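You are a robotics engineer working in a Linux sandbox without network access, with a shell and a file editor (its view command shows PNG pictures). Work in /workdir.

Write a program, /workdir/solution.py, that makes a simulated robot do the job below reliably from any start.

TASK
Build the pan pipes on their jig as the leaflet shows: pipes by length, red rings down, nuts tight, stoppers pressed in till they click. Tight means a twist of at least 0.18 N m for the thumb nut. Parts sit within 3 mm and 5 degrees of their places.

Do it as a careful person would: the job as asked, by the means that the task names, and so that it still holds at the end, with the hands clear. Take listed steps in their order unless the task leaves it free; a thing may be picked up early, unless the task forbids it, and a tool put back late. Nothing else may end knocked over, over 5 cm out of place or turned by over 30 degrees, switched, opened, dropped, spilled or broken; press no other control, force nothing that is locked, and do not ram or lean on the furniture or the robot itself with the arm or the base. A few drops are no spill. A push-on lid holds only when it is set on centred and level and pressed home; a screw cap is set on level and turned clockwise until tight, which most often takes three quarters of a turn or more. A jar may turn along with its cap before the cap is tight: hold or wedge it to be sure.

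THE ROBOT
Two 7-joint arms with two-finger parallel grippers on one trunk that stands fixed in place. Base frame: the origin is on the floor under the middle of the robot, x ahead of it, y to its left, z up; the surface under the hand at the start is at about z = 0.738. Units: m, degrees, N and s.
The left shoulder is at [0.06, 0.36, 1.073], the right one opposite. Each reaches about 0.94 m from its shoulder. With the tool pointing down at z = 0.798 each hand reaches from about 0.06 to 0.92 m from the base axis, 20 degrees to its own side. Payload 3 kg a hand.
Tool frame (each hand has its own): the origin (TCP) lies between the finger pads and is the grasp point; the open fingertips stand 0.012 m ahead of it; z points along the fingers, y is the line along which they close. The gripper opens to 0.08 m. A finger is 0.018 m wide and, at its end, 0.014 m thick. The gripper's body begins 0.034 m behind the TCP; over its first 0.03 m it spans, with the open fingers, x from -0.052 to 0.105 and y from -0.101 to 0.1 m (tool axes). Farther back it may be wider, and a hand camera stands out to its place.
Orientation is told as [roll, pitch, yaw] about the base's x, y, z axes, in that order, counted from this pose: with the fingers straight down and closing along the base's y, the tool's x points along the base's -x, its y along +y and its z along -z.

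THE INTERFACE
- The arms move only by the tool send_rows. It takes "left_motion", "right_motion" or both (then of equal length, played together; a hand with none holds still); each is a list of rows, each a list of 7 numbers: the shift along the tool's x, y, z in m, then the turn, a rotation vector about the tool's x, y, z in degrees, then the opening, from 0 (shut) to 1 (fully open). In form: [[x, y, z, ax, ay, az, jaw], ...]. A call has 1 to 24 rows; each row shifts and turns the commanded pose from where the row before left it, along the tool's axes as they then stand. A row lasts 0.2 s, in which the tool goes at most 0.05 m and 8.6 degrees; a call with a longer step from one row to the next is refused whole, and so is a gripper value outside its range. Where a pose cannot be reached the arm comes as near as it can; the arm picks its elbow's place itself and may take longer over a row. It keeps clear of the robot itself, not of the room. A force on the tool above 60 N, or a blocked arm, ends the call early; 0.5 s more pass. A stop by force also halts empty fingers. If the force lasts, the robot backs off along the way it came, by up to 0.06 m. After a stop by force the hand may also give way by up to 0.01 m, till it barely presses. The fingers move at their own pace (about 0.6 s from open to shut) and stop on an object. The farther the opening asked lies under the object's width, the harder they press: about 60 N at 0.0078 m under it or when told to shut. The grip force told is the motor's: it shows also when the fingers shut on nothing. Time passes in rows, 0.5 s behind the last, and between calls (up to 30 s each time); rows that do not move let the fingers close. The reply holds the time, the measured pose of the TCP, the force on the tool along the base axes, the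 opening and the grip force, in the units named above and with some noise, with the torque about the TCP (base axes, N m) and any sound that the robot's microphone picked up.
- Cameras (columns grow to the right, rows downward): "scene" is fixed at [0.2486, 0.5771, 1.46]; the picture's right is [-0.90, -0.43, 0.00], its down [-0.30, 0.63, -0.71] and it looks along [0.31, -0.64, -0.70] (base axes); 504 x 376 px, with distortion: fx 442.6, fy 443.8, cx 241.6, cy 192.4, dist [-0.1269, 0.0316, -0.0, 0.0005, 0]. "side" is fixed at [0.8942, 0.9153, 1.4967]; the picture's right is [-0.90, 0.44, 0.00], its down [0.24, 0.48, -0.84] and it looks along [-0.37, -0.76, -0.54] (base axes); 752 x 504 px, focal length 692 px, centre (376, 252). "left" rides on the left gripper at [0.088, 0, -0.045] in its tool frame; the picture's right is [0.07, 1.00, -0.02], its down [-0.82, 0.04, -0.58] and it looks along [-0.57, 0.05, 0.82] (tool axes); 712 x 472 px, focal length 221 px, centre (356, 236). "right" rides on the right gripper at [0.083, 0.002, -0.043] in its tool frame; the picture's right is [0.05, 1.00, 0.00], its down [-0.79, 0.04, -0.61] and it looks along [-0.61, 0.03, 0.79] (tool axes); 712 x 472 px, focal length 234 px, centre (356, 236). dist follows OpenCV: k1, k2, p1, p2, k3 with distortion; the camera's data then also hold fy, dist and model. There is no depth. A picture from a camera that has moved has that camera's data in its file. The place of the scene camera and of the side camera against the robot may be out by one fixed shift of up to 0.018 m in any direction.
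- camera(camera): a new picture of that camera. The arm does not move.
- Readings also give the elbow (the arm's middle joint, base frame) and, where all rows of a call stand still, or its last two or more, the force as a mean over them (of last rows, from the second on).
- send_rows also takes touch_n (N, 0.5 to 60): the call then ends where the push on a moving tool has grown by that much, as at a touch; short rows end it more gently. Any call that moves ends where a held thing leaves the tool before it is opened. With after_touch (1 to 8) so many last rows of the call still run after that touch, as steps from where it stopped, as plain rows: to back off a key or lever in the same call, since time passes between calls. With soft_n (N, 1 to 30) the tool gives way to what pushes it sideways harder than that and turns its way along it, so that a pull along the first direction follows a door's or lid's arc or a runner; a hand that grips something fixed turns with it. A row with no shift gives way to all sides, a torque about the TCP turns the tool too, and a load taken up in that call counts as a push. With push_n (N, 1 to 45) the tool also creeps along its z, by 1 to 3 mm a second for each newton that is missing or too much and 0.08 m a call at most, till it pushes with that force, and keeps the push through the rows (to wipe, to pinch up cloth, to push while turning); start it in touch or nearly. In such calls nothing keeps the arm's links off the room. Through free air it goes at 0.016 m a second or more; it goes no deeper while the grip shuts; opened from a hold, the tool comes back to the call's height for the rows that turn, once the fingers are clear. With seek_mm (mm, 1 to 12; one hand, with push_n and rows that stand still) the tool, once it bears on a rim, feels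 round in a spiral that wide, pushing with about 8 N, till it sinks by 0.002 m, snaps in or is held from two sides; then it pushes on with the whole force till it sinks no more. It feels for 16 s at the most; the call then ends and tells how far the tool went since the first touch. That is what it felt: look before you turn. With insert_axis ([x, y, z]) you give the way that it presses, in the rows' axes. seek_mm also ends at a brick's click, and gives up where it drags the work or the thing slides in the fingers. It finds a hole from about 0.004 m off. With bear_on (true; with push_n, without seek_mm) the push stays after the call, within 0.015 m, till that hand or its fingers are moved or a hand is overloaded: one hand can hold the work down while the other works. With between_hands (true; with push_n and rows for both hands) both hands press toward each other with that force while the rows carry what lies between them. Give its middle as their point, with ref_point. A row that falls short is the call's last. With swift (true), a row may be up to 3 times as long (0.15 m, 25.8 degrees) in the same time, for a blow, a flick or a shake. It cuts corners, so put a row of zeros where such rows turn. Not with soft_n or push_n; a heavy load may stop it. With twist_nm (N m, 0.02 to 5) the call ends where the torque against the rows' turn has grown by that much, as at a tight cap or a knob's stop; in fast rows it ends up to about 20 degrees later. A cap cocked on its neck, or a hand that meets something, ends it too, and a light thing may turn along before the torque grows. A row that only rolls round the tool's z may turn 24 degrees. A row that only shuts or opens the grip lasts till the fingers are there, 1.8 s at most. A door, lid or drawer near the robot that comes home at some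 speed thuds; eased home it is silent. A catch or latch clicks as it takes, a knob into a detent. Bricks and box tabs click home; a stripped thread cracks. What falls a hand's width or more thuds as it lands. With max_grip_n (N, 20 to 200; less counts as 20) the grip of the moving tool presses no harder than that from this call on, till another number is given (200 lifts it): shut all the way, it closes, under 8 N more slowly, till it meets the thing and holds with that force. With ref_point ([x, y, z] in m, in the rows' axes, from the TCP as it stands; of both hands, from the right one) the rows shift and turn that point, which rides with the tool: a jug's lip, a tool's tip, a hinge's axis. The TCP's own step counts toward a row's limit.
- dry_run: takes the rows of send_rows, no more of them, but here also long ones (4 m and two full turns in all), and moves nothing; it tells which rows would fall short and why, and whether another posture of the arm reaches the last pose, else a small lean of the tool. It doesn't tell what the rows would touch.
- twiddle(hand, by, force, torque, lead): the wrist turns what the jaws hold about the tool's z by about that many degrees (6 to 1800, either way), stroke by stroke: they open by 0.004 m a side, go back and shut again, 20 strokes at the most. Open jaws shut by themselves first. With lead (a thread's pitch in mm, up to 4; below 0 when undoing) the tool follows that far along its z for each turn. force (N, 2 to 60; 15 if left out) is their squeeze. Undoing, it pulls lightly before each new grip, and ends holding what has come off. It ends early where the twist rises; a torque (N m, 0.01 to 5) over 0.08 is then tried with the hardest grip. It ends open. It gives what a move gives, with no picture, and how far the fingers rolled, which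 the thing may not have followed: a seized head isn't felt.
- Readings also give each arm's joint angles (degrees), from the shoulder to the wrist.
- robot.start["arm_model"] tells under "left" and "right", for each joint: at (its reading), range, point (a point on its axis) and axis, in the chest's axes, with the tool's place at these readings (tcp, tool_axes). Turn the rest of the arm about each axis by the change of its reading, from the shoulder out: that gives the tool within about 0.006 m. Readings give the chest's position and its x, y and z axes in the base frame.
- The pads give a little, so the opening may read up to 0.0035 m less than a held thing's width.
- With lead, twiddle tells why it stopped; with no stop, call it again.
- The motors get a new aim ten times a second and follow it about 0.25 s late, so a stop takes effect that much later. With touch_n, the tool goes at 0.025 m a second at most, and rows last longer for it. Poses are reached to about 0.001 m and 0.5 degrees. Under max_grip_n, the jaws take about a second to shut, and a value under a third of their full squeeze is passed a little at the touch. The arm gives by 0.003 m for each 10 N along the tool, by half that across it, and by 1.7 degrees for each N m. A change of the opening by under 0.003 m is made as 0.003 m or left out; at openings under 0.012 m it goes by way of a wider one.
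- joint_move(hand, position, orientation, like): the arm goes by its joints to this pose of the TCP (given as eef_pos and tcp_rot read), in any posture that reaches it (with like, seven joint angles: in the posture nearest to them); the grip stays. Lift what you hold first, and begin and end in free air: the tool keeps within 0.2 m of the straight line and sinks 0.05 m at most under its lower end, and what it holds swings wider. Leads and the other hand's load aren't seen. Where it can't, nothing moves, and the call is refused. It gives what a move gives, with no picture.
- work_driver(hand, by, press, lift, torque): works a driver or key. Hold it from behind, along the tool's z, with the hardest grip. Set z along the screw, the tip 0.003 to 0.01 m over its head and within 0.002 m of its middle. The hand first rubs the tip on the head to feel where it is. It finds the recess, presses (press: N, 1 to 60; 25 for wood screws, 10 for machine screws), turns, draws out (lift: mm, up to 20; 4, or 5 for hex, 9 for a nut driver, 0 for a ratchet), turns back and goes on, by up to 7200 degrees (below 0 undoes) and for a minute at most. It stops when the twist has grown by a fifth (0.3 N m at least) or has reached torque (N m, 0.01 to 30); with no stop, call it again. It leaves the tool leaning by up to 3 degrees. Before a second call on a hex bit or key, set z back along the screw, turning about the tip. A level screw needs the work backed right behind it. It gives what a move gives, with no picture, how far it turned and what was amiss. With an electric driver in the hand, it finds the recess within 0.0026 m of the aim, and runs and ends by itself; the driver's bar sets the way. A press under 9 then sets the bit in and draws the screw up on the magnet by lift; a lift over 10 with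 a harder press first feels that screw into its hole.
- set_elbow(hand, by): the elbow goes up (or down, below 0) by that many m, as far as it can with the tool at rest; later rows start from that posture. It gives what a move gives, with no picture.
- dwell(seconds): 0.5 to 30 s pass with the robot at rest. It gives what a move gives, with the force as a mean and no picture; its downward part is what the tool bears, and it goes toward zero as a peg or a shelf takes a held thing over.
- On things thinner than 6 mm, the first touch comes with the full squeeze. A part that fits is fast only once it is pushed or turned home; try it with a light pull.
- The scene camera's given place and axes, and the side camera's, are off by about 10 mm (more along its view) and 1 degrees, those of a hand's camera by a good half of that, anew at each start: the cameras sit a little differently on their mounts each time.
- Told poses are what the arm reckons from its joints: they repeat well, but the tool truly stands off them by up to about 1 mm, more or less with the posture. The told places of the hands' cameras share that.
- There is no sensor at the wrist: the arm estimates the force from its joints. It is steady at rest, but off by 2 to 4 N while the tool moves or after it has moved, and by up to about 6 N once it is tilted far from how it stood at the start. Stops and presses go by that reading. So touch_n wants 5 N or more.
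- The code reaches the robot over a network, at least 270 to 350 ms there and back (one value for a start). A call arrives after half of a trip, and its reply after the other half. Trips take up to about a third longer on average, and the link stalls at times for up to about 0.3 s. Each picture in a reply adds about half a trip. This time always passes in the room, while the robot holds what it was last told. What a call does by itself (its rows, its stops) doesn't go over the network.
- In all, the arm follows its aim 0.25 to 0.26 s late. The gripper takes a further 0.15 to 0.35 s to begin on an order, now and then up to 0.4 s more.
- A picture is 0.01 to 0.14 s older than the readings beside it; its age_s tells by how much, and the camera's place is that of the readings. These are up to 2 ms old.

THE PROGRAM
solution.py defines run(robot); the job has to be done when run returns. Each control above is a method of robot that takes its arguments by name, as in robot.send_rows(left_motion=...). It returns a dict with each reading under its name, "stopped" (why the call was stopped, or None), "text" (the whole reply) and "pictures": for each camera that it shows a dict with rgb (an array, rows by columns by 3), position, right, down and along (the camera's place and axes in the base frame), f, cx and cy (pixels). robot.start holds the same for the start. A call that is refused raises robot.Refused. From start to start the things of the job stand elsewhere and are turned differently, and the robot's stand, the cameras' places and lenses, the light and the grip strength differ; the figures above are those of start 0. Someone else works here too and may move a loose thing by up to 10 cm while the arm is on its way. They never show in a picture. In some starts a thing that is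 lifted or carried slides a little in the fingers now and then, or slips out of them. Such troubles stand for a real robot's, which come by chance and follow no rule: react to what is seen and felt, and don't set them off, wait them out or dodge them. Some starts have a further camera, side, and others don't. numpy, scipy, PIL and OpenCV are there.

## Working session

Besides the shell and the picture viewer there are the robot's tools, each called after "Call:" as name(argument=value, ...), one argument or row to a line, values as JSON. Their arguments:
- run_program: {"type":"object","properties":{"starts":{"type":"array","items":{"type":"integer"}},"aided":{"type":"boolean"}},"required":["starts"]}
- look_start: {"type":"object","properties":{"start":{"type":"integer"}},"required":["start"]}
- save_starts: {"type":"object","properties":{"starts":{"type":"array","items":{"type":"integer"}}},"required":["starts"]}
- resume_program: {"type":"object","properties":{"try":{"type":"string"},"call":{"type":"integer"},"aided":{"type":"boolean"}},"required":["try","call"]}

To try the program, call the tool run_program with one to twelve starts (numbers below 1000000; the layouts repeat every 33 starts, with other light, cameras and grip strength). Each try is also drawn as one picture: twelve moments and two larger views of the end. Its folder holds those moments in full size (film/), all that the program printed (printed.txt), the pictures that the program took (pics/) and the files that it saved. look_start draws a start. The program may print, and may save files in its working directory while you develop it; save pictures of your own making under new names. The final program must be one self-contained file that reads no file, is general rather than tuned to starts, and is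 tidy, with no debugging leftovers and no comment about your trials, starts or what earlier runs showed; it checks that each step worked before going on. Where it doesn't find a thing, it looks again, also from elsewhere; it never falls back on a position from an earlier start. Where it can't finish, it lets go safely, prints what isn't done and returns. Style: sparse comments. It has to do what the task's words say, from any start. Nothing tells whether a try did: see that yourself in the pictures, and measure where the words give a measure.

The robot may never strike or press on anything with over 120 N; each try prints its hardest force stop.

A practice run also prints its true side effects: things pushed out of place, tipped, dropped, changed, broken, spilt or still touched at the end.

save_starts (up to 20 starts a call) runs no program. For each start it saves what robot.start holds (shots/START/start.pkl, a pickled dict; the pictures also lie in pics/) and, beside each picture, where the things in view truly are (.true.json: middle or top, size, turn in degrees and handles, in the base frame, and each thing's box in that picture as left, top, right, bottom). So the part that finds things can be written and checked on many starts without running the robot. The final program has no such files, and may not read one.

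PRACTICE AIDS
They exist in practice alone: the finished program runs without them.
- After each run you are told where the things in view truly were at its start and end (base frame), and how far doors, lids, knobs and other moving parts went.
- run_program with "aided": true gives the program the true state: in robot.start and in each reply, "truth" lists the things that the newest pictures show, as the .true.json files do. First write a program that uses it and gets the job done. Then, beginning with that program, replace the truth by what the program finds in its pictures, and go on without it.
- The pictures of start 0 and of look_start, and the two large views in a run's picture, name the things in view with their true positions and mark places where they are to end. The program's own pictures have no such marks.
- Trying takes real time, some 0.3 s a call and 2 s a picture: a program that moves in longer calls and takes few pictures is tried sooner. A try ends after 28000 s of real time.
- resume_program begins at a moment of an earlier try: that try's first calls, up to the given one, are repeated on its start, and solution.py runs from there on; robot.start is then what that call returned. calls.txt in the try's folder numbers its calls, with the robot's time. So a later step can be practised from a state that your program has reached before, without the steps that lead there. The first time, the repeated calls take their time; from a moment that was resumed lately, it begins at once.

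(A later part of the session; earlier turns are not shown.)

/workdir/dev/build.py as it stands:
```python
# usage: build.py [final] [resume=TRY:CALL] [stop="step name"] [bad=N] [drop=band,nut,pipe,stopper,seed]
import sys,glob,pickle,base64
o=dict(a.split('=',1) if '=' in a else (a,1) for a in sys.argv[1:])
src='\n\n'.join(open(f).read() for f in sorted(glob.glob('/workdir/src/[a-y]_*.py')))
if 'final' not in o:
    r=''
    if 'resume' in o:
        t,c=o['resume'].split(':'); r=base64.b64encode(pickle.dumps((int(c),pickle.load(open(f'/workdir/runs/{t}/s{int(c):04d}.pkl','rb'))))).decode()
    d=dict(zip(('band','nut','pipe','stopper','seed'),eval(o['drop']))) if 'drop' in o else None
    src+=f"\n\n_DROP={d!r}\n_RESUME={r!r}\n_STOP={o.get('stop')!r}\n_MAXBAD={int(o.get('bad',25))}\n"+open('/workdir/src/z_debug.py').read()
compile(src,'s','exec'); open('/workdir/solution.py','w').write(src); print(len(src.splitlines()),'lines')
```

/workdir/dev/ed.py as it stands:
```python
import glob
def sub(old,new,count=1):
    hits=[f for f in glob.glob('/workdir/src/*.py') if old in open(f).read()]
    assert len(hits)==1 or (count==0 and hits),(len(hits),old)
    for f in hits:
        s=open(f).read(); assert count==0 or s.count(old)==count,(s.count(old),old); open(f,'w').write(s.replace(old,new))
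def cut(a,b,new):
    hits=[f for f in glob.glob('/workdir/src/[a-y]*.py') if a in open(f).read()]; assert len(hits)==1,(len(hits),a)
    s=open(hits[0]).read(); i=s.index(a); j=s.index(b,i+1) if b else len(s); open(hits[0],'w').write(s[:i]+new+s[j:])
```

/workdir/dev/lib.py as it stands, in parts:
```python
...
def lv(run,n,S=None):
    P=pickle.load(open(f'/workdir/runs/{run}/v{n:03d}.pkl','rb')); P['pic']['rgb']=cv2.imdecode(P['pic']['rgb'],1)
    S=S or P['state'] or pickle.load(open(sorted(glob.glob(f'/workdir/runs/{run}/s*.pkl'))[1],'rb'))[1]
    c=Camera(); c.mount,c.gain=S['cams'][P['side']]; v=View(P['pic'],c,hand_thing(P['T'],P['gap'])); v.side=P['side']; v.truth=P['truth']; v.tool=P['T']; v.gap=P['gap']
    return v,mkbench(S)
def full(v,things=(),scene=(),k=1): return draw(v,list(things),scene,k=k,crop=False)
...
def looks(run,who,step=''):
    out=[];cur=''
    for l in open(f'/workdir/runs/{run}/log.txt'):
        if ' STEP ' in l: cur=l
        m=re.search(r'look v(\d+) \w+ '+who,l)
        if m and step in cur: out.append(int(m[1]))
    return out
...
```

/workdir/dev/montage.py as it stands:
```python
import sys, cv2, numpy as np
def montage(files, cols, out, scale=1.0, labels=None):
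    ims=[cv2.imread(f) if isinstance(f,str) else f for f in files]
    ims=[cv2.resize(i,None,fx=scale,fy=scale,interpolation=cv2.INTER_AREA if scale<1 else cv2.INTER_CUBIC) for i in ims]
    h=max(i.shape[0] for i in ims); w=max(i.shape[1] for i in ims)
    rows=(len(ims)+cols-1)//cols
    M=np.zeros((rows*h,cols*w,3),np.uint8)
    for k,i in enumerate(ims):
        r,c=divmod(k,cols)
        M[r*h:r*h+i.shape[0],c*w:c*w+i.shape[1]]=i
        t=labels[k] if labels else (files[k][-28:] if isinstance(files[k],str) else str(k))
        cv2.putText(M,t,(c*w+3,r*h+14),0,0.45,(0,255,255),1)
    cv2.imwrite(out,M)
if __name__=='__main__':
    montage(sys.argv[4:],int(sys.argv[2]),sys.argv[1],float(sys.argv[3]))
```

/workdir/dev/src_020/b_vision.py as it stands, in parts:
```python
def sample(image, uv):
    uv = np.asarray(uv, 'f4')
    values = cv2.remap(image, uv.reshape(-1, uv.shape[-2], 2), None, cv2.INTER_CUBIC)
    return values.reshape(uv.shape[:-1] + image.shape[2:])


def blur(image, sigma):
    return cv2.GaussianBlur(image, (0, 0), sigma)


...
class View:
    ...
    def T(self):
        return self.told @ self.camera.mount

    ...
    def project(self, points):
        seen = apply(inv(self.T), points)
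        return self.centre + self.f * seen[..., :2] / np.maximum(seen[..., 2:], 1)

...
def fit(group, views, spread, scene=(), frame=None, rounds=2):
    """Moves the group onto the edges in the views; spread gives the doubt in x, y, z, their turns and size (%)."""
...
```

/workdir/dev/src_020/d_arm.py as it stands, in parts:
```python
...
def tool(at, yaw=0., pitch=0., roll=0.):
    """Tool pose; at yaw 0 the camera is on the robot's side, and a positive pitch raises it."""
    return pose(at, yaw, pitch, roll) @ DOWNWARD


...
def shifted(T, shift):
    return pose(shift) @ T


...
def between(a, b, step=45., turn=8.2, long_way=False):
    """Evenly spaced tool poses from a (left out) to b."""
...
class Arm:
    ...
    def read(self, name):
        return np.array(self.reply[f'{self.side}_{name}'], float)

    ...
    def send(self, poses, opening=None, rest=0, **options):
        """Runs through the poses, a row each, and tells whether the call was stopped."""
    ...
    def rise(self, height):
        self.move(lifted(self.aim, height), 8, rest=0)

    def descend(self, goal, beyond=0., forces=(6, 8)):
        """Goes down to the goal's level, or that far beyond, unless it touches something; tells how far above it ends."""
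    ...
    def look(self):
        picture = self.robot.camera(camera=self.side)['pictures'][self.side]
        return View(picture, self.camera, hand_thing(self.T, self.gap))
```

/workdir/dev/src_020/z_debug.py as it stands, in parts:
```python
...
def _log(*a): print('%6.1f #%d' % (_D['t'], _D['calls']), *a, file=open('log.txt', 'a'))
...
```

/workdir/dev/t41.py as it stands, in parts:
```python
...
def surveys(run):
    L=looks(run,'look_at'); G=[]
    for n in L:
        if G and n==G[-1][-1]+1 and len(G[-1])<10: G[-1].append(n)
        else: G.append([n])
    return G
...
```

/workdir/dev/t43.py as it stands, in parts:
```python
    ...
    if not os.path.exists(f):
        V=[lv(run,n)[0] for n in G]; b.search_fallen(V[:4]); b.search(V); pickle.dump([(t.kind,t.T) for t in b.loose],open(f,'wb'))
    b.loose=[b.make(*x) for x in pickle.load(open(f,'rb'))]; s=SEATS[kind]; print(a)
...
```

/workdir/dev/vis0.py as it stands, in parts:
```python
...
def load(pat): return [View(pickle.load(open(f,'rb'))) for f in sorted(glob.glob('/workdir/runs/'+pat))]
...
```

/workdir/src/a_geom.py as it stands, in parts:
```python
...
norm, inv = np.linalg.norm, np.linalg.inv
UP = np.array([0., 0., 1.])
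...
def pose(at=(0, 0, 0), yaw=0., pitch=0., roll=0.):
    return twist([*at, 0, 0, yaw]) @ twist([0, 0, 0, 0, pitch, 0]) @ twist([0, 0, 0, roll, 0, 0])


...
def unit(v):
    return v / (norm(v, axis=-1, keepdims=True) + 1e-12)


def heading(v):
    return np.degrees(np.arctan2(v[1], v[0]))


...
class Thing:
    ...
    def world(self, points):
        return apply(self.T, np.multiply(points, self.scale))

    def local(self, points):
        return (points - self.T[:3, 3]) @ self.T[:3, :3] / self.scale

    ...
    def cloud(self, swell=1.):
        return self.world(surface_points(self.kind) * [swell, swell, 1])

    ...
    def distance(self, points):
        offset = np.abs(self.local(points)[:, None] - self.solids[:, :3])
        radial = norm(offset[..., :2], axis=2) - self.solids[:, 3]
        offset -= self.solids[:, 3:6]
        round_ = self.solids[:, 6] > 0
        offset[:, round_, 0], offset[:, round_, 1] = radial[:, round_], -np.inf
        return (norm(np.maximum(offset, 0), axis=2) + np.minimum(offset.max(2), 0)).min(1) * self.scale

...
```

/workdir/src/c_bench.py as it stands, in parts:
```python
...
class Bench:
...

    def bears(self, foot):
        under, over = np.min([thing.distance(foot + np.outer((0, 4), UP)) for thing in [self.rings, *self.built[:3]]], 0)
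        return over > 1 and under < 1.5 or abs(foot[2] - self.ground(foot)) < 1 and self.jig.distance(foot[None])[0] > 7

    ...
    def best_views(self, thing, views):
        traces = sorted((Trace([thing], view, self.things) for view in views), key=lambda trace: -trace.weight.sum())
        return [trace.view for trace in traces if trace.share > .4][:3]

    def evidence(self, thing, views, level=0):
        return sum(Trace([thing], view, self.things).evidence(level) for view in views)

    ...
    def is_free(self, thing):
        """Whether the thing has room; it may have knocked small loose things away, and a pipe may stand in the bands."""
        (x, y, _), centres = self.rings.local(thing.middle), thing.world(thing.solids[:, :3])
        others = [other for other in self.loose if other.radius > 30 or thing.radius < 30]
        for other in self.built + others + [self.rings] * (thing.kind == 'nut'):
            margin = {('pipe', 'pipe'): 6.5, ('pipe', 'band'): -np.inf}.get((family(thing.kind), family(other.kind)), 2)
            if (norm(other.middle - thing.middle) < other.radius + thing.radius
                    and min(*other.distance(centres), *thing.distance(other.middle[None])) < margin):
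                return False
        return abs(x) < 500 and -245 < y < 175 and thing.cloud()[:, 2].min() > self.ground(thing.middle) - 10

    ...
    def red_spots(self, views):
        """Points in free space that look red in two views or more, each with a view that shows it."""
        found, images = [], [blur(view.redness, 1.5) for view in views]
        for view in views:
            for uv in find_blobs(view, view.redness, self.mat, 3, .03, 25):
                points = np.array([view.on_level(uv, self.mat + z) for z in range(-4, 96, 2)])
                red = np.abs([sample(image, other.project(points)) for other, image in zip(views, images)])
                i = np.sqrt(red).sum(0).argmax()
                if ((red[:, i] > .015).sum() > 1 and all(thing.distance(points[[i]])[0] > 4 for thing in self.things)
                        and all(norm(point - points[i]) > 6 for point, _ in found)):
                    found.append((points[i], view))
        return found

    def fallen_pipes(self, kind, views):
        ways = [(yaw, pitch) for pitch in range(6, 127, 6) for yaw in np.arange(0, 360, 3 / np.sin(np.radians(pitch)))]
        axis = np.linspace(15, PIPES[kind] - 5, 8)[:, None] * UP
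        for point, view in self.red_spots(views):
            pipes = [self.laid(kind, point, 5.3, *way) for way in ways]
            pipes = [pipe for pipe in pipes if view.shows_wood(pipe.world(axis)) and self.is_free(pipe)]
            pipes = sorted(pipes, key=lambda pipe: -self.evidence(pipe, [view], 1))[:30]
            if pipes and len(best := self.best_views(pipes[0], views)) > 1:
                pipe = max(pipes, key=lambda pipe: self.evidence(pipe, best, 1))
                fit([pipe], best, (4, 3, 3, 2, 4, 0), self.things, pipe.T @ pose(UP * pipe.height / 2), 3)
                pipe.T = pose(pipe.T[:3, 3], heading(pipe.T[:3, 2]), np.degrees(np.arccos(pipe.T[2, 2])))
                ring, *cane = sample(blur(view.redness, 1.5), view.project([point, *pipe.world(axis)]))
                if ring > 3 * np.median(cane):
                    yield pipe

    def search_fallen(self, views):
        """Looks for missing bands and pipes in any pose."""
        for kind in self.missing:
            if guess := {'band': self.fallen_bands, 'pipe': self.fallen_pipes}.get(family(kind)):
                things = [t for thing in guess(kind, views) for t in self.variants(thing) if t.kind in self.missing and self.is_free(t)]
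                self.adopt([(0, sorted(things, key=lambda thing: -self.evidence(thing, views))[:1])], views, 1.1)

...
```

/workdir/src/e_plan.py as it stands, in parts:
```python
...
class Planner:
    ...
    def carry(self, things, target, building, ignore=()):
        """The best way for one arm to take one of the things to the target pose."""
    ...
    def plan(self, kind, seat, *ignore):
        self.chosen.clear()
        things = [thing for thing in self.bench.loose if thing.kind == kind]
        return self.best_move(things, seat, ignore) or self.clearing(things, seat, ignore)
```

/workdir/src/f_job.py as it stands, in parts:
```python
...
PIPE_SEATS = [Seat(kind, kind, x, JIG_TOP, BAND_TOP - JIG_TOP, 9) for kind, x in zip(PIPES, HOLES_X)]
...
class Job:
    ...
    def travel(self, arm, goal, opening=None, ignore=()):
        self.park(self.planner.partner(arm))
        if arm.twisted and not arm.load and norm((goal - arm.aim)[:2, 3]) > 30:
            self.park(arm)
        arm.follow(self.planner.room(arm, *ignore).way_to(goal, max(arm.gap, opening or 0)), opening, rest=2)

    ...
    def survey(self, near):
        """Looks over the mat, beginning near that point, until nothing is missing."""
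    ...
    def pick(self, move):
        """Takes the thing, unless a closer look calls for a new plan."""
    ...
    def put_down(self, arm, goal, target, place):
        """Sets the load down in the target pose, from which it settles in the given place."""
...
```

View /workdir/dev/m.png

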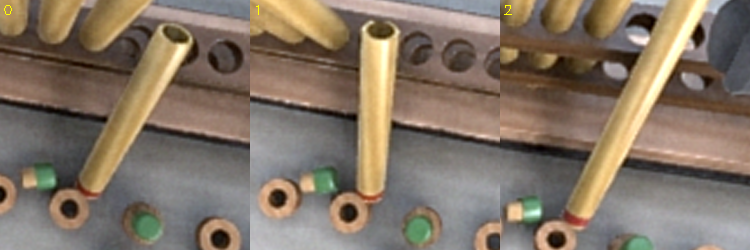

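```bash
cd /workdir/dev && export OMP_NUM_THREADS=1; sed -i 's/b.search_fallen(V\[:4\]); b.search(V); pickle/b.search_fallen(V[:4]); print(" after 4:",b.missing); b.search_fallen(V); b.search(V); pickle/' t43.py; rm /tmp/b_020_start19_9.pkl; python3 t43.py "020_start19:9:pipe 4" "019_start11:0:pipe 8"
```

```text
 after 4: ['pipe 4']
020_start19:9:pipe 4
  7s right pipe 4 c26 ([-4.0, -87.0, 100.0], [12.0, -12.0, 28.0]) w17 -> ([105.0, 40.0, 121.0], [126.0, -45.0, 0.0]) 
  1s right pipe 4 c14 ([111.0, 45.0, 130.0], [6.0, -18.0, -0.0]) w17 -> ([11.0, -101.0, 149.0], [81.0, -18.0, 0.0]) build
019_start11:0:pipe 8
  NONE 9s
```

```bash
cd /workdir/dev && export OMP_NUM_THREADS=1; python3 - <<'E'
from t41 import *
run='020_start19'; G=surveys(run)[9]; b=lv(run,G[0])[1]; V=[lv(run,n)[0] for n in G]
for U in (V[:4],V):
    print([b.rings.local(p).round() for p,_ in b.red_spots(U)])
    for p in b.fallen_pipes('pipe 4',U): print(b.rings.local(p.world([[0,0,0],[0,0,p.height]])).round().tolist(), b.evidence(p,U), b.is_free(p))
    L=list(b.loose); b.search_fallen(U); b.loose=L
E
```

```text
[array([ 639., -160.,   61.]), array([ 562., -144.,   95.]), array([ 591., -156.,   95.]), array([ 655., -163.,   59.]), array([ 650., -157.,   65.]), array([ 576., -121.,   95.]), array([ 547., -116.,   32.]), array([ 100., -289.,   34.]), array([ 126., -302.,   42.]), array([ 15., -13.,  14.]), array([ 118., -295.,   44.]), array([  17., -303.,   61.]), array([  29., -310.,   71.]), array([  22., -306.,   65.]), array([ 530., -133.,   10.]), array([  -2., -299.,   38.]), array([  -6., -288.,   44.]), array([   1., -341.,    8.]), array([  -1., -151.,   22.]), array([-521.,  -40.,   18.]), array([-496.,  -33.,   36.]), array([-514.,  -39.,   12.]), array([-538.,  -47.,    4.]), array([-519.,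  -48.,   -4.]), array([  89., -286.,   32.]), array([ -13., -288.,   40.]), array([  11., -298.,   55.]), array([  -1., -291.,   49.]), array([   5., -296.,   51.]), array([ 596., -178.,   95.]), array([ 587., -170.,   95.]), array([ 536., -128.,    8.]), array([-509.,  -31.,    4.]), array([-523.,  -20.,   -4.]), array([-538.,   -6.,   -4.]), array([-545.,   -3.,    0.]), array([ 529., -126.,   12.]), array([ -17., -103.,   81.]), array([ -62., -102.,   83.])]
[[14.0, -14.0, 8.0], [-7.0, -113.0, 96.0]] 32.50000372951534 True
[[543.0, -126.0, 12.0], [437.0, -90.0, 87.0]] -25.591423048453095 True
[[-3.0, -136.0, 1.0], [122.0, -123.0, 47.0]] 2.200523358282047 False
[[535.0, -137.0, 12.0], [456.0, -68.0, 96.0]] -21.315336574670955 True
    pipe 4 0.94 ev 22 [  3. -63.  52.] [-102.   49.    0.]
[array([ 569., -146.,   95.]), array([ 562., -144.,   95.]), array([ 591., -156.,   95.]), array([ 659., -163.,   57.]), array([ 650., -157.,   65.]), array([ 576., -121.,   95.]), array([ 547., -116.,   32.]), array([ 100., -289.,   34.]), array([ 125., -301.,   44.]), array([ 118., -295.,   44.]), array([  17., -301.,   63.]), array([  29., -308.,   73.]), array([  23., -304.,   67.]), array([ 533., -133.,    8.]), array([  -1., -292.,   46.]), array([  -7., -290.,   42.]), array([  10., -300.,   55.]), array([  -1., -151.,   22.]), array([-521.,  -40.,   18.]), array([-513.,  -32.,   24.]), array([-536.,  -39.,   -4.]), array([-527.,  -47.,   12.]), array([-519.,  -48.,   -4.]), array([  89., -286.,   32.]), array([ 11., -11.,  10.]), array([ -13., -288.,   40.]), array([   5., -296.,   51.]), array([ 667., -170.,   95.]), array([ 718., -197.,   46.]), array([ 647., -169.,   95.]), array([ 624., -190.,   71.]), array([ 596., -178.,   95.]), array([ 587., -170.,   95.]), array([ 561.,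 -154.,   95.]), array([ 915., -234.,   -4.]), array([-14., -99.,  83.]), array([-511.,  -38.,   32.]), array([-512.,  -41.,   42.]), array([-534.,  -47.,   -2.]), array([-519.,  -35.,   -4.]), array([-523.,  -20.,   -4.]), array([-527.,  -11.,   18.]), array([-538.,   -6.,   -4.]), array([-550.,   -4.,   -4.]), array([-555.,    1.,   14.]), array([ 533., -128.,   10.]), array([ 684., -162.,   95.]), array([ 724., -225.,   81.]), array([ 834., -268.,   10.]), array([ 675., -203.,   95.]), array([ 684., -205.,   95.]), array([ 707., -216.,   93.]), array([ 733., -220.,   53.]), array([ 896., -284.,   -4.]), array([ 667., -202.,   95.]), array([ 740., -193.,   83.]), array([ 740., -223.,   32.]), array([ 662., -187.,   83.]), array([ 735., -184.,   26.]), array([ 718., -199.,   69.]), array([ 638., -144.,   95.]), array([ 708., -201.,   69.]), array([ 615., -136.,   95.]), array([ 658., -184.,   46.]), array([ 581., -158.,   95.]), array([-550.,  -21.,   91.]), array([-527.,  -32.,   95.]), array([-528.,  -35.,   87.]), array([-519.,  -33.,   91.]), array([-535.,  -34.,   95.]), array([-538.,  -26.,   79.]), array([-512.,  -41.,   55.]), array([-527.,  -36.,   -4.]), array([-598.,  -36.,    6.]), array([-521.,  -14.,   32.]), array([-565.,   -4.,    2.]), array([ 107., -291.,   38.]), array([-535.,   -6.,   46.]), array([ 129., -299.,   51.]), array([  54., -112.,   -2.]), array([-40., -73.,  81.]), array([ 661., -164.,   95.]), array([ 689., -184.,   61.]), array([ 701., -195.,   46.]), array([ 657., -211.,   63.]), array([ 660., -170.,   77.]), array([ 675., -227.,   53.]), array([ 663., -198.,   67.]), array([ 692., -205.,   53.]), array([ 688., -231.,   49.]), array([ 681., -197.,   57.]), array([ 632., -206.,   95.]), array([ 615., -185.,   87.]), array([ 688., -225.,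   44.]), array([ 605., -175.,   91.]), array([ 624., -182.,   81.]), array([ 634., -209.,   69.]), array([ 576., -163.,   95.]), array([ 732., -225.,   36.]), array([ 605., -155.,   87.]), array([-523.,  -42.,   95.]), array([-529.,  -44.,   95.]), array([-558.,  -40.,   85.]), array([-590.,  -44.,   65.]), array([-608.,  -43.,   53.]), array([-516.,  -36.,   95.]), array([-577.,  -22.,   77.]), array([-636.,  -48.,   34.]), array([-602.,  -40.,   85.]), array([-570.,  -20.,   95.]), array([-588.,  -43.,   95.]), array([-594.,  -42.,   75.]), array([-614.,  -41.,   69.]), array([-543.,  -19.,   95.]), array([-605.,  -11.,   57.]), array([-568.,  -15.,   83.]), array([-679.,    1.,   -4.]), array([-591.,  -11.,   95.]), array([-600.,   -8.,   95.]), array([-577.,  -52.,   59.]), array([-667.,  -38.,   12.]), array([-599.,  -46.,   53.]), array([-624.,  -41.,   42.]), array([-641.,  -36.,   30.]), array([-644.,  -43.,   28.]), array([-612.,  -38.,   44.]), array([-598.,  -41.,   95.]), array([-605.,  -39.,   95.]), array([-612.,  -37.,   95.])]
[[559.0, -119.0, 29.0], [443.0, -80.0, 84.0]] -39.797675820924376 False
[[535.0, -136.0, 14.0], [429.0, -88.0, 82.0]] -67.78223650736183 True
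[[1.0, -140.0, -10.0], [103.0, -115.0, 74.0]] 2.901302445790745 False
[[-512.0, -24.0, 26.0], [-416.0, -49.0, 117.0]] -24.71009810030813 True
[[-524.0, -49.0, -8.0], [-455.0, -3.0, 98.0]] -19.681910317307548 True
[[-532.0, -51.0, 2.0], [-437.0, -16.0, 90.0]] -30.924095971482345 True
[[-523.0, -40.0, -12.0], [-458.0, -19.0, 104.0]] -15.162086679009114 True
[[14.0, -14.0, 5.0], [-0.0, -101.0, 107.0]] 189.54962504902238 True
[[-6.0, -103.0, 94.0], [17.0, -8.0, 2.0]] 24.5698223001154 True
[[-530.0, -52.0, 31.0], [-434.0, 14.0, 99.0]] -25.945962412728427 True
[[-522.0, -50.0, -3.0], [-458.0, -46.0, 116.0]] -8.839584641096739 True
[[-519.0, -37.0, 87.0], [-475.0, -19.0, 213.0]] 1.697592513253543 True
[[-531.0, -4.0, 29.0], [-438.0, -34.0, 122.0]] -22.890901242303094 True
[[60.0, -102.0, -8.0], [53.0, -105.0, 126.0]] 6.569306505904169 False
[[-30.0, -76.0, 74.0], [-151.0, -108.0, 25.0]] -25.413617962814953 True
[[-546.0, -4.0, 89.0], [-434.0, -46.0, 151.0]] -22.904547326909952 True
    pipe 4 1.45 ev 64 [  7. -58.  56.] [-100.   41.    0.]
```

```bash
cd /workdir/dev && export OMP_NUM_THREADS=1; python3 - <<'E'
from ed import *
sub("""    def bears(self, foot):""","""    def covers(self, point):
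        x, y, _ = self.rings.local(point)
        return abs(x) < 500 and -245 < y < 175

    def bears(self, foot):""")
sub("""        (x, y, _), centres = self.rings.local(thing.middle), thing.world(thing.solids[:, :3])
""","""        centres = thing.world(thing.solids[:, :3])
""")
sub("return abs(x) < 500 and -245 < y < 175 and thing.cloud()","return self.covers(thing.middle) and thing.cloud()")
cut("                if ((red[:, i] > .015)","        return found","""                if (self.covers(points[i]) and (red[:, i] > .015).sum() > 1 and all(norm(point - points[i]) > 6 for point, _ in found)
                        and all(thing.distance(points[[i]])[0] > 4 for thing in self.things)):
                    found.append((points[i], view))
""")
cut("            if pipes and len(best := self.best_views(pipes[0], views)) > 1:","    def search_fallen","""            best = self.best_views(pipes[0], views) if pipes else []
            for pipe in sorted(pipes, key=lambda pipe: -self.evidence(pipe, best, 1))[:4 * (len(best) > 1)]:
                fit([pipe], best, (4, 3, 3, 2, 4, 0), self.things, pipe.T @ pose(UP * pipe.height / 2), 3)
                pipe.T = pose(pipe.T[:3, 3], heading(pipe.T[:3, 2]), np.degrees(np.arccos(pipe.T[2, 2])))
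                ring, *cane = sample(blur(view.redness, 1.5), view.project([point, *pipe.world(axis)]))
                if ring > 3 * np.median(cane):
                    yield pipe

""")
E
python3 t41.py 020_start19:9 019_start11:0 019_start6:2 020_start19:11 2>&1 | cut -c1-200
```

```text
020_start19 [106, 107, 108, 109, 110, 111, 112, 113, 114, 115] ['pipe 4']
    pipe 4 1.41 ev 58 [  7. -58.  56.] [-99.  41.   0.]
  5s []
019_start11 [76, 77, 78, 79, 80, 81, 82, 83, 84, 85] ['pipe 8']
    pipe 8 1.74 ev 67 [-80. -36.  10.] [ 158.   89. -180.]
  5s []
019_start6 [82, 83, 84, 85, 86, 87, 88, 89, 90, 91] ['pipe 6']
    pipe 6 0.84 ev 12 [ 27. -75.  78.] [173.  60. 180.]
    pipe 6 1.30 ev 54 [-35. -69.  71.] [-90.   0.   0.]
    pipe 6 1.30 ev 54 [-35. -69.  71.] [-90.   0.   0.]
    pipe 6 1.30 ev 54 [-35. -69.  71.] [-90.   0.   0.]
    pipe 6 1.30 ev 53 [-35. -69.  71.] [-90.   0.   0.]
    pipe 6 1.30 ev 54 [-35. -69.  71.] [-90.   0.   0.]
    pipe 6 1.30 ev 54 [-35. -69.  71.] [-90.   0.   0.]
    pipe 6 1.30 ev 54 [-35. -69.  71.] [-90.   0.   0.]
    pipe 6 1.30 ev 53 [-35. -69.  71.] [-90.   0.   0.]
    pipe 6 1.30 ev 53 [-35. -69.  71.] [-90.   0.   0.]
  20s []
020_start19 [127, 128, 129, 130, 131, 132, 133, 134, 135, 136] ['pipe 6']
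    pipe 6 1.25 ev 49 [ 163. -155.   51.] [-81.   0.   0.]
    pipe 6 1.25 ev 49 [ 163. -155.   51.] [-81.   0.   0.]
    pipe 6 1.25 ev 49 [ 163. -155.   51.] [-81.   0.   0.]
    pipe 6 1.25 ev 49 [ 163. -155.   51.] [-81.   0.   0.]
    pipe 6 1.25 ev 49 [ 163. -155.   51.] [-81.   0.   0.]
    pipe 6 1.25 ev 49 [ 163. -155.   51.] [-81.   0.   0.]
  6s []
```

```bash
cd /workdir/dev && ls ../runs/019_start11 | grep -v '^v' | tr '\n' ' '; sed -n '1,3p;525,545p' ../runs/019_start11/calls.txt | cut -c1-150; grep -n ' #5[23][0-9] ' ../runs/019_start11/log.txt | cut -c1-170 | tail -22
```

```text
calls.txt film film.png log.txt pics printed.txt s0000.pkl s0041.pkl s0070.pkl s0094.pkl s0252.pkl s0345.pkl s0369.pkl s0396.pkl s0422.pkl s0445.pkl s0468.pkl s0491.pkl s0514.pkl solution.py 1 1.5 s send_rows
2 2.8 s send_rows
3 5.6 s send_rows
525 1011.6 s send_rows
526 1012.0 s dry_run
527 1015.0 s send_rows
528 1016.7 s send_rows
529 1018.4 s send_rows
530 1020.1 s send_rows
531 1020.5 s dry_run
532 1025.4 s send_rows
533 1028.1 s joint_move
534 1028.5 s dry_run
535 1034.2 s send_rows
536 1034.5 s camera
537 1035.6 s dry_run
538 1039.3 s send_rows
539 1039.6 s camera
540 1052.6 s send_rows
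541 1054.3 s send_rows
542 1056.0 s send_rows
543 1056.5 s dry_run
544 1060.4 s send_rows
545 1062.4 s joint_move
645:1007.1 #523    . r 15 {'touch_n': 6} [ 662.1 -313.4  829.3] [90.3, 0.0, 0.1] F [-0.3, 0.3, 0.9] Tz 0.05 gap 28.6 0.1   
646:1007.1 #523   descend left 0.2 off [-0.41  0.04]
647:1009.7 #524    . r 3 {'max_grip_n': 28} [ 662.1 -313.4  829.3] [90.3, 0.0, 0.2] F [-0.3, 0.2, 0.9] Tz 0.06 gap 16.6 24.8   
648:1011.6 #525    . r 5  [ 662.1 -313.9  867. ] [90.3, 0.0, 0.1] F [0.3, 0.6, -0.9] Tz -0.09 gap 16.6 24.6   
649:1011.6 #525   picked True [-0.12 -0.1  -0.06  0.    0.    0.  ] gap 16.6 of 16.9
650:1015.0 #527    . r 16  [ 632.6 -165.8  975.1] [95.5, 0.0, 0.1] F [0.0, 0.2, -0.8] Tz 0.15 gap 5.0 0.0 row 12 (right hand): the held thing left the tool; the commanded
651:1015.0 #527 TROUBLE Trouble('the pipe 8 slipped out of the fingers') 
652:1016.7 #528    . r 4  [ 632.8 -165.9  975.1] [95.5, 0.0, 0.1] F [0.2, 0.1, -0.9] Tz 0.13 gap 0.0 15.9   
653:1018.4 #529    . r 4  [ 632.6 -166.  1005.3] [95.5, 0.0, 0.1] F [0.5, -0.5, -0.3] Tz -0.11 gap 0.0 16.1   
654:1020.1 #530    . l 4  [ 334.6  450.  1112.9] [0.1, 0.0, 0.0] F [-0.2, 0.9, -1.4] Tz 0.03 gap 23.5 0.0   
655:1025.4 #532    . r 20  [ 470.4 -170.2 1113.6] [0.1, 0.2, 0.1] F [0.5, 0.0, -0.2] Tz -0.08 gap 0.0 16.6   
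656:1028.1 #533    . r 0 {'hand': 'right', 'position': [0.335, -0.45, 1.1129986774332847], 'orientation': [0.0, 0.0, 0.0], 'like': [-18, -50, 0, 156, 0, 75, -18]} [ 335.4
657:1028.1 #533   fold [ -3. -20.  25. 132.  10.  67.  17.] [-17. -50.  -1. 155.  -1.  75. -18.]
658:1034.2 #535    . r 24  [ 669.4 -134.6 1021.1] [-0.2, 29.8, -0.2] F [-0.8, 0.4, 0.8] Tz 0.03 gap 79.7 0.0   
659:1034.2 #536   look v076 right look_at
660:1034.2 #536   search [] missing ['pipe 8']
661:1039.3 #538    . r 10  [ 700.7 -268.2 1020.8] [0.0, 30.2, -0.1] F [0.2, 0.2, 0.7] Tz 0.07 gap 79.7 0.1   
662:1039.3 #539   look v077 right look_at
663:1039.3 #539   search [('pipe 8', 0, [-79.0, -36.0, 9.0])] missing []
664:1039.3 #539   search [] missing []
665:1039.3 #539  PLAN 11s None
666:1039.3 #539 TROUBLE Trouble('no pipe 8 is within reach') 
```

```bash
cd /workdir/dev && python3 - <<'E'
s=open('build.py').read()
s=s.replace("""        t,c=o['resume'].split(':'); r=base64.b64encode(pickle.dumps((int(c),pickle.load(open(f'/workdir/runs/{t}/s{int(c):04d}.pkl','rb'))))).decode()""",
"""        t,c,*v=o['resume'].split(':')  # TRY:CALL[:VIEW:step name]
        S=(v[1],pickle.load(open(f'/workdir/runs/{t}/v{int(v[0]):03d}.pkl','rb'))['state']) if v else pickle.load(open(f'/workdir/runs/{t}/s{int(c):04d}.pkl','rb'))
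        r=base64.b64encode(pickle.dumps((int(c),S))).decode()""")
s=s.replace("compile(src","if 'exp' in o: src+=open(o['exp']).read()\ncompile(src")
open('build.py','w').write(s)
E
cat > x1.py <<'E'
def _exp(s, seat):
    b=s.bench; arm=s.arms[0]; t=[x for x in b.loose if x.kind=='pipe 8'][0]
    ends=b.jig.local(t.world([[0,0,0],[0,0,t.height]])); _log('ends',ends)
    tail=ends[np.abs(ends[:,1]).argmax()]; lead=ends[np.abs(ends[:,1]).argmin()]; sg=np.sign(lead[0]-tail[0]); sy=np.sign(tail[1])
    yaw=heading(b.jig.T[:3,0])-90
    P=lambda x,y,z=15.: tool(b.jig.world([x,y,z]),yaw)
    x0=tail[0]-sg*25
    s.travel(arm,P(x0,tail[1],60),0); arm.look()
    arm.descend(P(x0,tail[1])); arm.look()
    x1=sg*(200-t.height-14.5)
    for k in np.linspace(0,1,6)[1:]:
        st=arm.send(between(arm.aim,P(x0+(x1-x0)*k,tail[1]+(sy*58-tail[1])*min(k*2,1)),5),touch_n=10); arm.look()
        if st: break
    arm.rise(60); arm.look()
    raise _Quit
Job.fit_part=_exp
E
python3 build.py resume="019_start11:539:78:fit the pipe 8" exp=x1.py
```

```text
1852 lines
```

Call:
resume_program(
  try="019_start11",
  call=539,
)

```text
start 11: the program ran to its end; ended at 1074 s after 17 calls; force stops 0; side effects: pp pipe1 was dropped, not set down; picture: runs/021_start11/film.png
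truly, at the start (base frame, m): post band middle [0.489, 0.079, 0.786], turned 82.0 degrees; plain band middle [0.505, -0.265, 0.765], turned 105.0 degrees; cane pipe middle [0.735, -0.288, 0.855], turned 159.0 degrees; cane pipe middle [0.71, 0.195, 0.844], turned 117.0 degrees; cane pipe middle [0.742, -0.388, 0.835], turned -21.0 degrees; cane pipe middle [0.647, 0.251, 0.821], turned -179.0 degrees; cane pipe middle [0.594, 0.261, 0.814], turned 105.0 degrees; cane pipe middle [0.61, 0.167, 0.804], turned -148.0 degrees; cane pipe middle [0.666, -0.394, 0.799], turned -79.0 degrees; cane pipe middle [0.662, -0.313, 0.794], turned 79.0 degrees; thumb nut middle [0.559, 0.215, 0.76], turned 40.0 degrees; thumb nut middle [0.575, -0.373, 0.76], turned 145.0 degrees; pipe stopper middle [0.59, 0.075, 0.762], turned 31.0 degrees; pipe stopper middle [0.559, 0.046, 0.765], turned 102.0 degrees; pipe stopper middle [0.522, -0.021, 0.762], turned -86.0 degrees; pipe stopper middle [0.6, -0.061, 0.762], turned 123.0 degrees
truly, at the end (base frame, m): post band middle [0.681, -0.06, 0.817], turned 97.0 degrees; plain band middle [0.684, -0.059, 0.827], turned 97.0 degrees; cane pipe middle [0.808, -0.258, 0.761], turned 96.0 degrees; cane pipe middle [0.687, 0.002, 0.863], turned -174.0 degrees; cane pipe middle [0.769, 0.029, 0.762], turned -24.0 degrees; cane pipe middle [0.647, 0.251, 0.821], turned -179.0 degrees; cane pipe middle [0.594, 0.261, 0.814], turned 105.0 degrees; cane pipe middle [0.61, 0.167, 0.804], turned -148.0 degrees; cane pipe middle [0.666, -0.394, 0.799], turned -79.0 degrees; cane pipe middle [0.662, -0.313, 0.794], turned 79.0 degrees; thumb nut middle [0.559, 0.215, 0.76], turned 40.0 degrees; thumb nut middle [0.575, -0.373, 0.76], turned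 145.0 degrees; pipe stopper middle [0.59, 0.075, 0.762], turned 31.0 degrees; pipe stopper middle [0.559, 0.046, 0.765], turned 102.0 degrees; pipe stopper middle [0.522, -0.021, 0.762], turned -86.0 degrees; pipe stopper middle [0.594, -0.059, 0.762], turned -127.0 degrees
QUIT
```

```bash
cd /workdir/dev && cat > x1.py <<'E'
def _exp(s, seat):
  b=s.bench
  def find(kind,near):
    b.loose=[t for t in b.loose if t.kind!=kind]; s.survey(near); t=[x for x in b.loose if x.kind==kind][0]
    ends=b.jig.local(t.world([[0,0,0],[0,0,t.height]])); print(kind,'ends',ends.round().tolist()); return t,ends
  s.survey(b.rings.middle); s.vanished=None
  for kind,turn,x in (('pipe 7',20,-60),('pipe 4',-8,-60)):
    t=[x for x in b.loose if x.kind==kind][0]
    target=b.jig.T@pose([x,62-np.sin(np.radians(turn))*t.height/2,8],turn,50)
    m=s.planner.carry([t],target,False); s.pick(m); arm=m.arm
    s.put_down(arm,m.goal,target,target)
    t,ends=find(kind,target[:3,3])
    yaw=heading(b.jig.T[:3,0])-90
    P=lambda x,y,z=15.: tool(b.jig.world([x,y,z]),yaw)
    if 1:
      a=ends[1]+unit(ends[0]-ends[1])*18; arm=s.arms[0]
      s.travel(arm,P(a[0],a[1],60),0); arm.descend(P(a[0],a[1],29),2); arm.look()
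      arm.send(between(arm.aim,shifted(arm.aim,b.jig.T[:3,0]*40),4),push_n=6); arm.aim=arm.T; arm.look(); arm.rise(60)
      t,ends=find(kind,t.middle)
    tail=ends[np.abs(ends[:,1]).argmax()]; lead=ends[np.abs(ends[:,1]).argmin()]; sg=np.sign(lead[0]-tail[0]); sy=np.sign(tail[1])
    x0=tail[0]-sg*25; arm=s.arms[int(sg>0)]
    s.travel(arm,P(x0,tail[1],60),0)
    arm.descend(P(x0,tail[1])); arm.look()
    x1=sg*(200-t.height-14.5)
    for k in np.linspace(0,1,5)[1:]:
        st=arm.send(between(arm.aim,P(x0+(x1-x0)*k,tail[1]+(sy*58-tail[1])*min(k*2,1)),5),touch_n=10); arm.look()
        if st: break
    arm.rise(60); t,ends=find(kind,arm.aim[:3,3]); print(s.planner.plan(kind,s.target(PIPE_SEATS[3])) is not None)
  raise _Quit
Job.fit_part=_exp
E
python3 build.py exp=x1.py
```

```text
1866 lines
```

Call:
run_program(
  starts=[3,8],
)

```text
start 3: the program ran to its end; ended at 435 s after 195 calls; force stops 0; side effects: none; picture: runs/022_start3/film.png
truly, at the start (base frame, m): post band middle [0.455, 0.087, 0.788], turned -97.0 degrees; plain band middle [0.412, -0.276, 0.766], turned 95.0 degrees; cane pipe middle [0.62, -0.426, 0.854], turned -54.0 degrees; cane pipe middle [0.67, 0.187, 0.843], turned 75.0 degrees; cane pipe middle [0.63, 0.132, 0.834], turned 13.0 degrees; cane pipe middle [0.678, 0.153, 0.82], turned 55.0 degrees; cane pipe middle [0.615, -0.353, 0.813], turned 52.0 degrees; cane pipe middle [0.593, 0.219, 0.803], turned -153.0 degrees; cane pipe middle [0.561, -0.341, 0.797], turned 139.0 degrees; cane pipe middle [0.538, -0.442, 0.793], turned -94.0 degrees; thumb nut middle [0.512, 0.228, 0.758], turned -73.0 degrees; thumb nut middle [0.477, -0.378, 0.758], turned 172.0 degrees; pipe stopper middle [0.495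, 0.072, 0.76], turned -129.0 degrees; pipe stopper middle [0.544, 0.002, 0.76], turned -13.0 degrees; pipe stopper middle [0.542, -0.031, 0.76], turned 113.0 degrees; pipe stopper middle [0.486, -0.061, 0.763], turned -22.0 degrees
truly, at the end (base frame, m): post band middle [0.455, 0.087, 0.788], turned -97.0 degrees; plain band middle [0.412, -0.276, 0.766], turned 95.0 degrees; cane pipe middle [0.62, -0.426, 0.854], turned -54.0 degrees; cane pipe middle [0.67, 0.187, 0.843], turned 75.0 degrees; cane pipe middle [0.63, 0.132, 0.834], turned 13.0 degrees; cane pipe middle [0.544, -0.23, 0.76], turned 174.0 degrees; cane pipe middle [0.615, -0.353, 0.813], turned 52.0 degrees; cane pipe middle [0.593, 0.219, 0.803], turned -153.0 degrees; cane pipe middle [0.531, -0.134, 0.76], turned 179.0 degrees; cane pipe middle [0.538, -0.442, 0.793], turned -94.0 degrees; thumb nut middle [0.512, 0.228, 0.758], turned -73.0 degrees; thumb nut middle [0.477, -0.378, 0.758], turned 172.0 degrees; pipe stopper middle [0.495, 0.072, 0.76], turned -129.0 degrees; pipe stopper middle [0.544, 0.002, 0.76], turned -13.0 degrees; pipe stopper middle [0.531, -0.037, 0.76], turned -90.0 degrees; pipe stopper middle [0.486, -0.061, 0.763], turned -22.0 degrees
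pipe 7 ends [[-68.0, 57.0, 11.0], [18.0, 82.0, 8.0]]
pipe 7 ends [[-45.0, 57.0, 7.0], [41.0, 82.0, 9.0]]
pipe 7 ends [[-45.0, 57.0, 8.0], [41.0, 82.0, 9.0]]
False
pipe 4 ends [[-56.0, 105.0, 16.0], [70.0, 61.0, 30.0]]
pipe 4 ends [[-69.0, 51.0, 7.0], [65.0, 54.0, 9.0]]
pipe 4 ends [[-199.0, 54.0, 7.0], [-66.0, 54.0, 22.0]]
False
QUIT

start 8: the program ran to its end; ended at 476 s after 205 calls; force stops 0; side effects: none; picture: runs/022_start8/film.png
truly, at the start (base frame, m): post band middle [0.439, 0.058, 0.776], turned -95.0 degrees; plain band middle [0.407, -0.29, 0.753], turned -95.0 degrees; cane pipe middle [0.662, 0.1, 0.843], turned 56.0 degrees; cane pipe middle [0.647, -0.453, 0.832], turned -96.0 degrees; cane pipe middle [0.652, 0.197, 0.822], turned 95.0 degrees; cane pipe middle [0.564, -0.439, 0.808], turned -28.0 degrees; cane pipe middle [0.612, -0.395, 0.801], turned 65.0 degrees; cane pipe middle [0.604, 0.118, 0.791], turned -144.0 degrees; cane pipe middle [0.586, 0.209, 0.785], turned -115.0 degrees; cane pipe middle [0.541, -0.38, 0.781], turned 47.0 degrees; thumb nut middle [0.553, 0.065, 0.745], turned -62.0 degrees; thumb nut middle [0.522, -0.409, 0.745], turned -29.0 degrees; pipe stopper middle [0.516, 0.051, 0.751], turned 23.0 degrees; pipe stopper middle [0.537, -0.013, 0.747], turned 157.0 degrees; pipe stopper middle [0.497, -0.029, 0.747], turned 104.0 degrees; pipe stopper middle [0.507, -0.077, 0.75], turned -14.0 degrees
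truly, at the end (base frame, m): post band middle [0.439, 0.058, 0.776], turned -95.0 degrees; plain band middle [0.407, -0.29, 0.753], turned -95.0 degrees; cane pipe middle [0.662, 0.1, 0.843], turned 56.0 degrees; cane pipe middle [0.647, -0.453, 0.832], turned -96.0 degrees; cane pipe middle [0.652, 0.197, 0.822], turned 95.0 degrees; cane pipe middle [0.549, 0.01, 0.747], turned -5.0 degrees; cane pipe middle [0.612, -0.395, 0.801], turned 65.0 degrees; cane pipe middle [0.604, 0.118, 0.791], turned -144.0 degrees; cane pipe middle [0.522, -0.283, 0.747], turned -7.0 degrees; cane pipe middle [0.541, -0.38, 0.781], turned 47.0 degrees; thumb nut middle [0.556, 0.09, 0.745], turned -54.0 degrees; thumb nut middle [0.522, -0.409, 0.745], turned -29.0 degrees; pipe stopper middle [0.516, 0.051, 0.751], turned 23.0 degrees; pipe stopper middle [0.531, 0.019, 0.747], turned 180.0 degrees; pipe stopper middle [0.497, -0.028, 0.747], turned 104.0 degrees; pipe stopper middle [0.507, -0.077, 0.75], turned -14.0 degrees
pipe 7 ends [[-67.0, 64.0, 8.0], [22.0, 77.0, 8.0]]
pipe 7 ends [[-31.0, 65.0, 9.0], [58.0, 77.0, 9.0]]
pipe 7 ends [[-195.0, 69.0, 8.0], [-105.0, 66.0, 11.0]]
False
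pipe 4 ends [[-65.0, 85.0, 9.0], [69.0, 68.0, 7.0]]
pipe 4 ends [[-32.0, 82.0, 9.0], [102.0, 68.0, 9.0]]
pipe 4 ends [[65.0, 68.0, 9.0], [200.0, 68.0, 7.0]]
True
QUIT
```

```bash
cd /workdir/dev && grep -n -B3 -A6 'touch_n.: 10' ../runs/022_start3/log.txt | cut -c1-190 | head -24; grep 'push_n' ../runs/022_start*/log.txt | cut -c1-190;  python3 - <<'E'
from lib import *
ims=[]
for run in ('022_start3','022_start8'):
    L=looks(run,'_exp'); print(L)
    for n in L[:7]:
        v,b=lv(run,n); ims.append(cv2.resize(full(v)[60:400,130:580],None,fx=.6,fy=.6,interpolation=cv2.INTER_AREA))
montage(ims,5,'m.png')
E
```

```text
126- 234.6 #97    . r 10 {'touch_n': 8} [541.  -26.  781.5] [-6.8, 0.1, 0.0] F [-1.3, 0.6, 2.4] Tz -0.07 gap 0.0 0.1 row 4 (right hand): the force on the tool changed by as much as   
127- 234.6 #97   descend left 13.5 off [ 1.41 -0.03]
128- 234.6 #98   look v029 right _exp
129: 236.7 #99    . r 9 {'touch_n': 10} [541.5 -34.6 781.5] [-6.6, -0.2, 0.1] F [-1.6, 0.9, 6.6] Tz -0.12 gap 0.0 0.0 row 4 (right hand): the force on the tool changed by as much as   
130- 236.7 #100   look v030 right _exp
131- 239.6 #101    . r 8  [540.9 -35.3 838.4] [-6.7, -0.1, 0.1] F [0.7, -0.5, -0.3] Tz 0.0 gap 0.0 0.1   
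132- 239.6 #101   MISSED [541.5 -34.6 841.5 | -6.6 -0.2 0.1] [540.9 -35.3 838.4 | -6.7 -0.1 0.1] [ 12.3  27.9  21.4 120.3 -17.5  34.5  52.6] .0 right_grasp_force: 0.1 right_joint angles: [12
133- 244.0 #103    . r 16  [ 623.7  -30.3 1020.6] [0.1, 30.3, 0.0] F [-1.0, 1.5, 1.7] Tz -0.04 gap 80.0 0.0   
134- 244.0 #104   look v031 right look_at
135- 244.0 #104   search [] missing ['pipe 7']
--
211- 402.8 #173    . r 18 {'touch_n': 6} [569.4  -6.  768.8] [-6.5, 0.0, 0.1] F [0.6, 1.2, 3.7] Tz 0.16 gap 0.0 24.5   
212- 402.8 #173   descend left 0.8 off [-0.18 -0.92]
213- 402.8 #174   look v047 right _exp
214: 405.7 #175    . r 8 {'touch_n': 10} [563.4 -41.3 768. ] [-6.4, 0.0, 0.1] F [1.3, 1.6, 2.0] Tz -0.09 gap 0.0 24.8   
215- 405.7 #176   look v048 right _exp
216: 408.6 #177    . r 8 {'touch_n': 10} [557.8 -77.2 768.6] [-6.5, 0.0, 0.1] F [0.0, 1.1, 2.5] Tz 0.13 gap 0.0 24.8   
217- 408.6 #178   look v049 right _exp
218: 411.6 #179    . r 8 {'touch_n': 10} [ 553.9 -112.3  767.8] [-6.5, 0.0, 0.1] F [-0.3, 2.7, 1.5] Tz -0.15 gap 0.0 24.5   
219- 411.6 #180   look v050 right _exp
220: 414.4 #181    . r 8 {'touch_n': 10} [ 549.5 -148.2  768.1] [-6.5, -0.1, 0.1] F [-0.3, 2.8, 1.4] Tz 0.01 gap 0.0 24.8   
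221- 414.4 #182   look v051 right _exp
222- 417.4 #183    . r 8  [ 549.5 -148.6  827.9] [-6.4, -0.1, 0.1] F [-0.4, -0.4, -2.1] Tz -0.08 gap 0.0 24.7   
223- 421.7 #185    . r 16  [ 606.8 -173.3 1020.6] [0.0, 29.7, 0.1] F [-0.2, 1.7, 1.9] Tz 0.1 gap 80.0 0.1   
../runs/022_start3/log.txt: 195.5 #79    . r 11 {'push_n': 6} [541.2 -53.2 781.4] [-6.6, -0.1, 0.0] F [0.4, -2.0, 3.5] Tz 0.08 gap 0.0 0.4   
../runs/022_start3/log.txt: 366.4 #156    . r 11 {'push_n': 6} [557.7  -1.1 783.3] [-6.7, 0.1, -0.1] F [1.1, -1.3, 1.6] Tz 0.13 gap 0.0 0.0   
../runs/022_start8/log.txt: 204.5 #81    . r 11 {'push_n': 6} [534.2 -84.  768. ] [-5.1, 0.2, -0.1] F [0.7, -2.2, 5.8] Tz -0.11 gap 0.0 4.0   
../runs/022_start8/log.txt: 380.3 #154    . r 11 {'push_n': 6} [543.5 -32.5 767.9] [-5.2, 0.1, 0.0] F [2.2, -3.6, 6.5] Tz -0.07 gap 0.0 31.4   
[23, 24, 29, 30, 41, 42, 47, 48, 49, 50, 51]
[23, 24, 29, 30, 31, 32, 33, 44, 45, 50, 51, 52, 53, 54]
```

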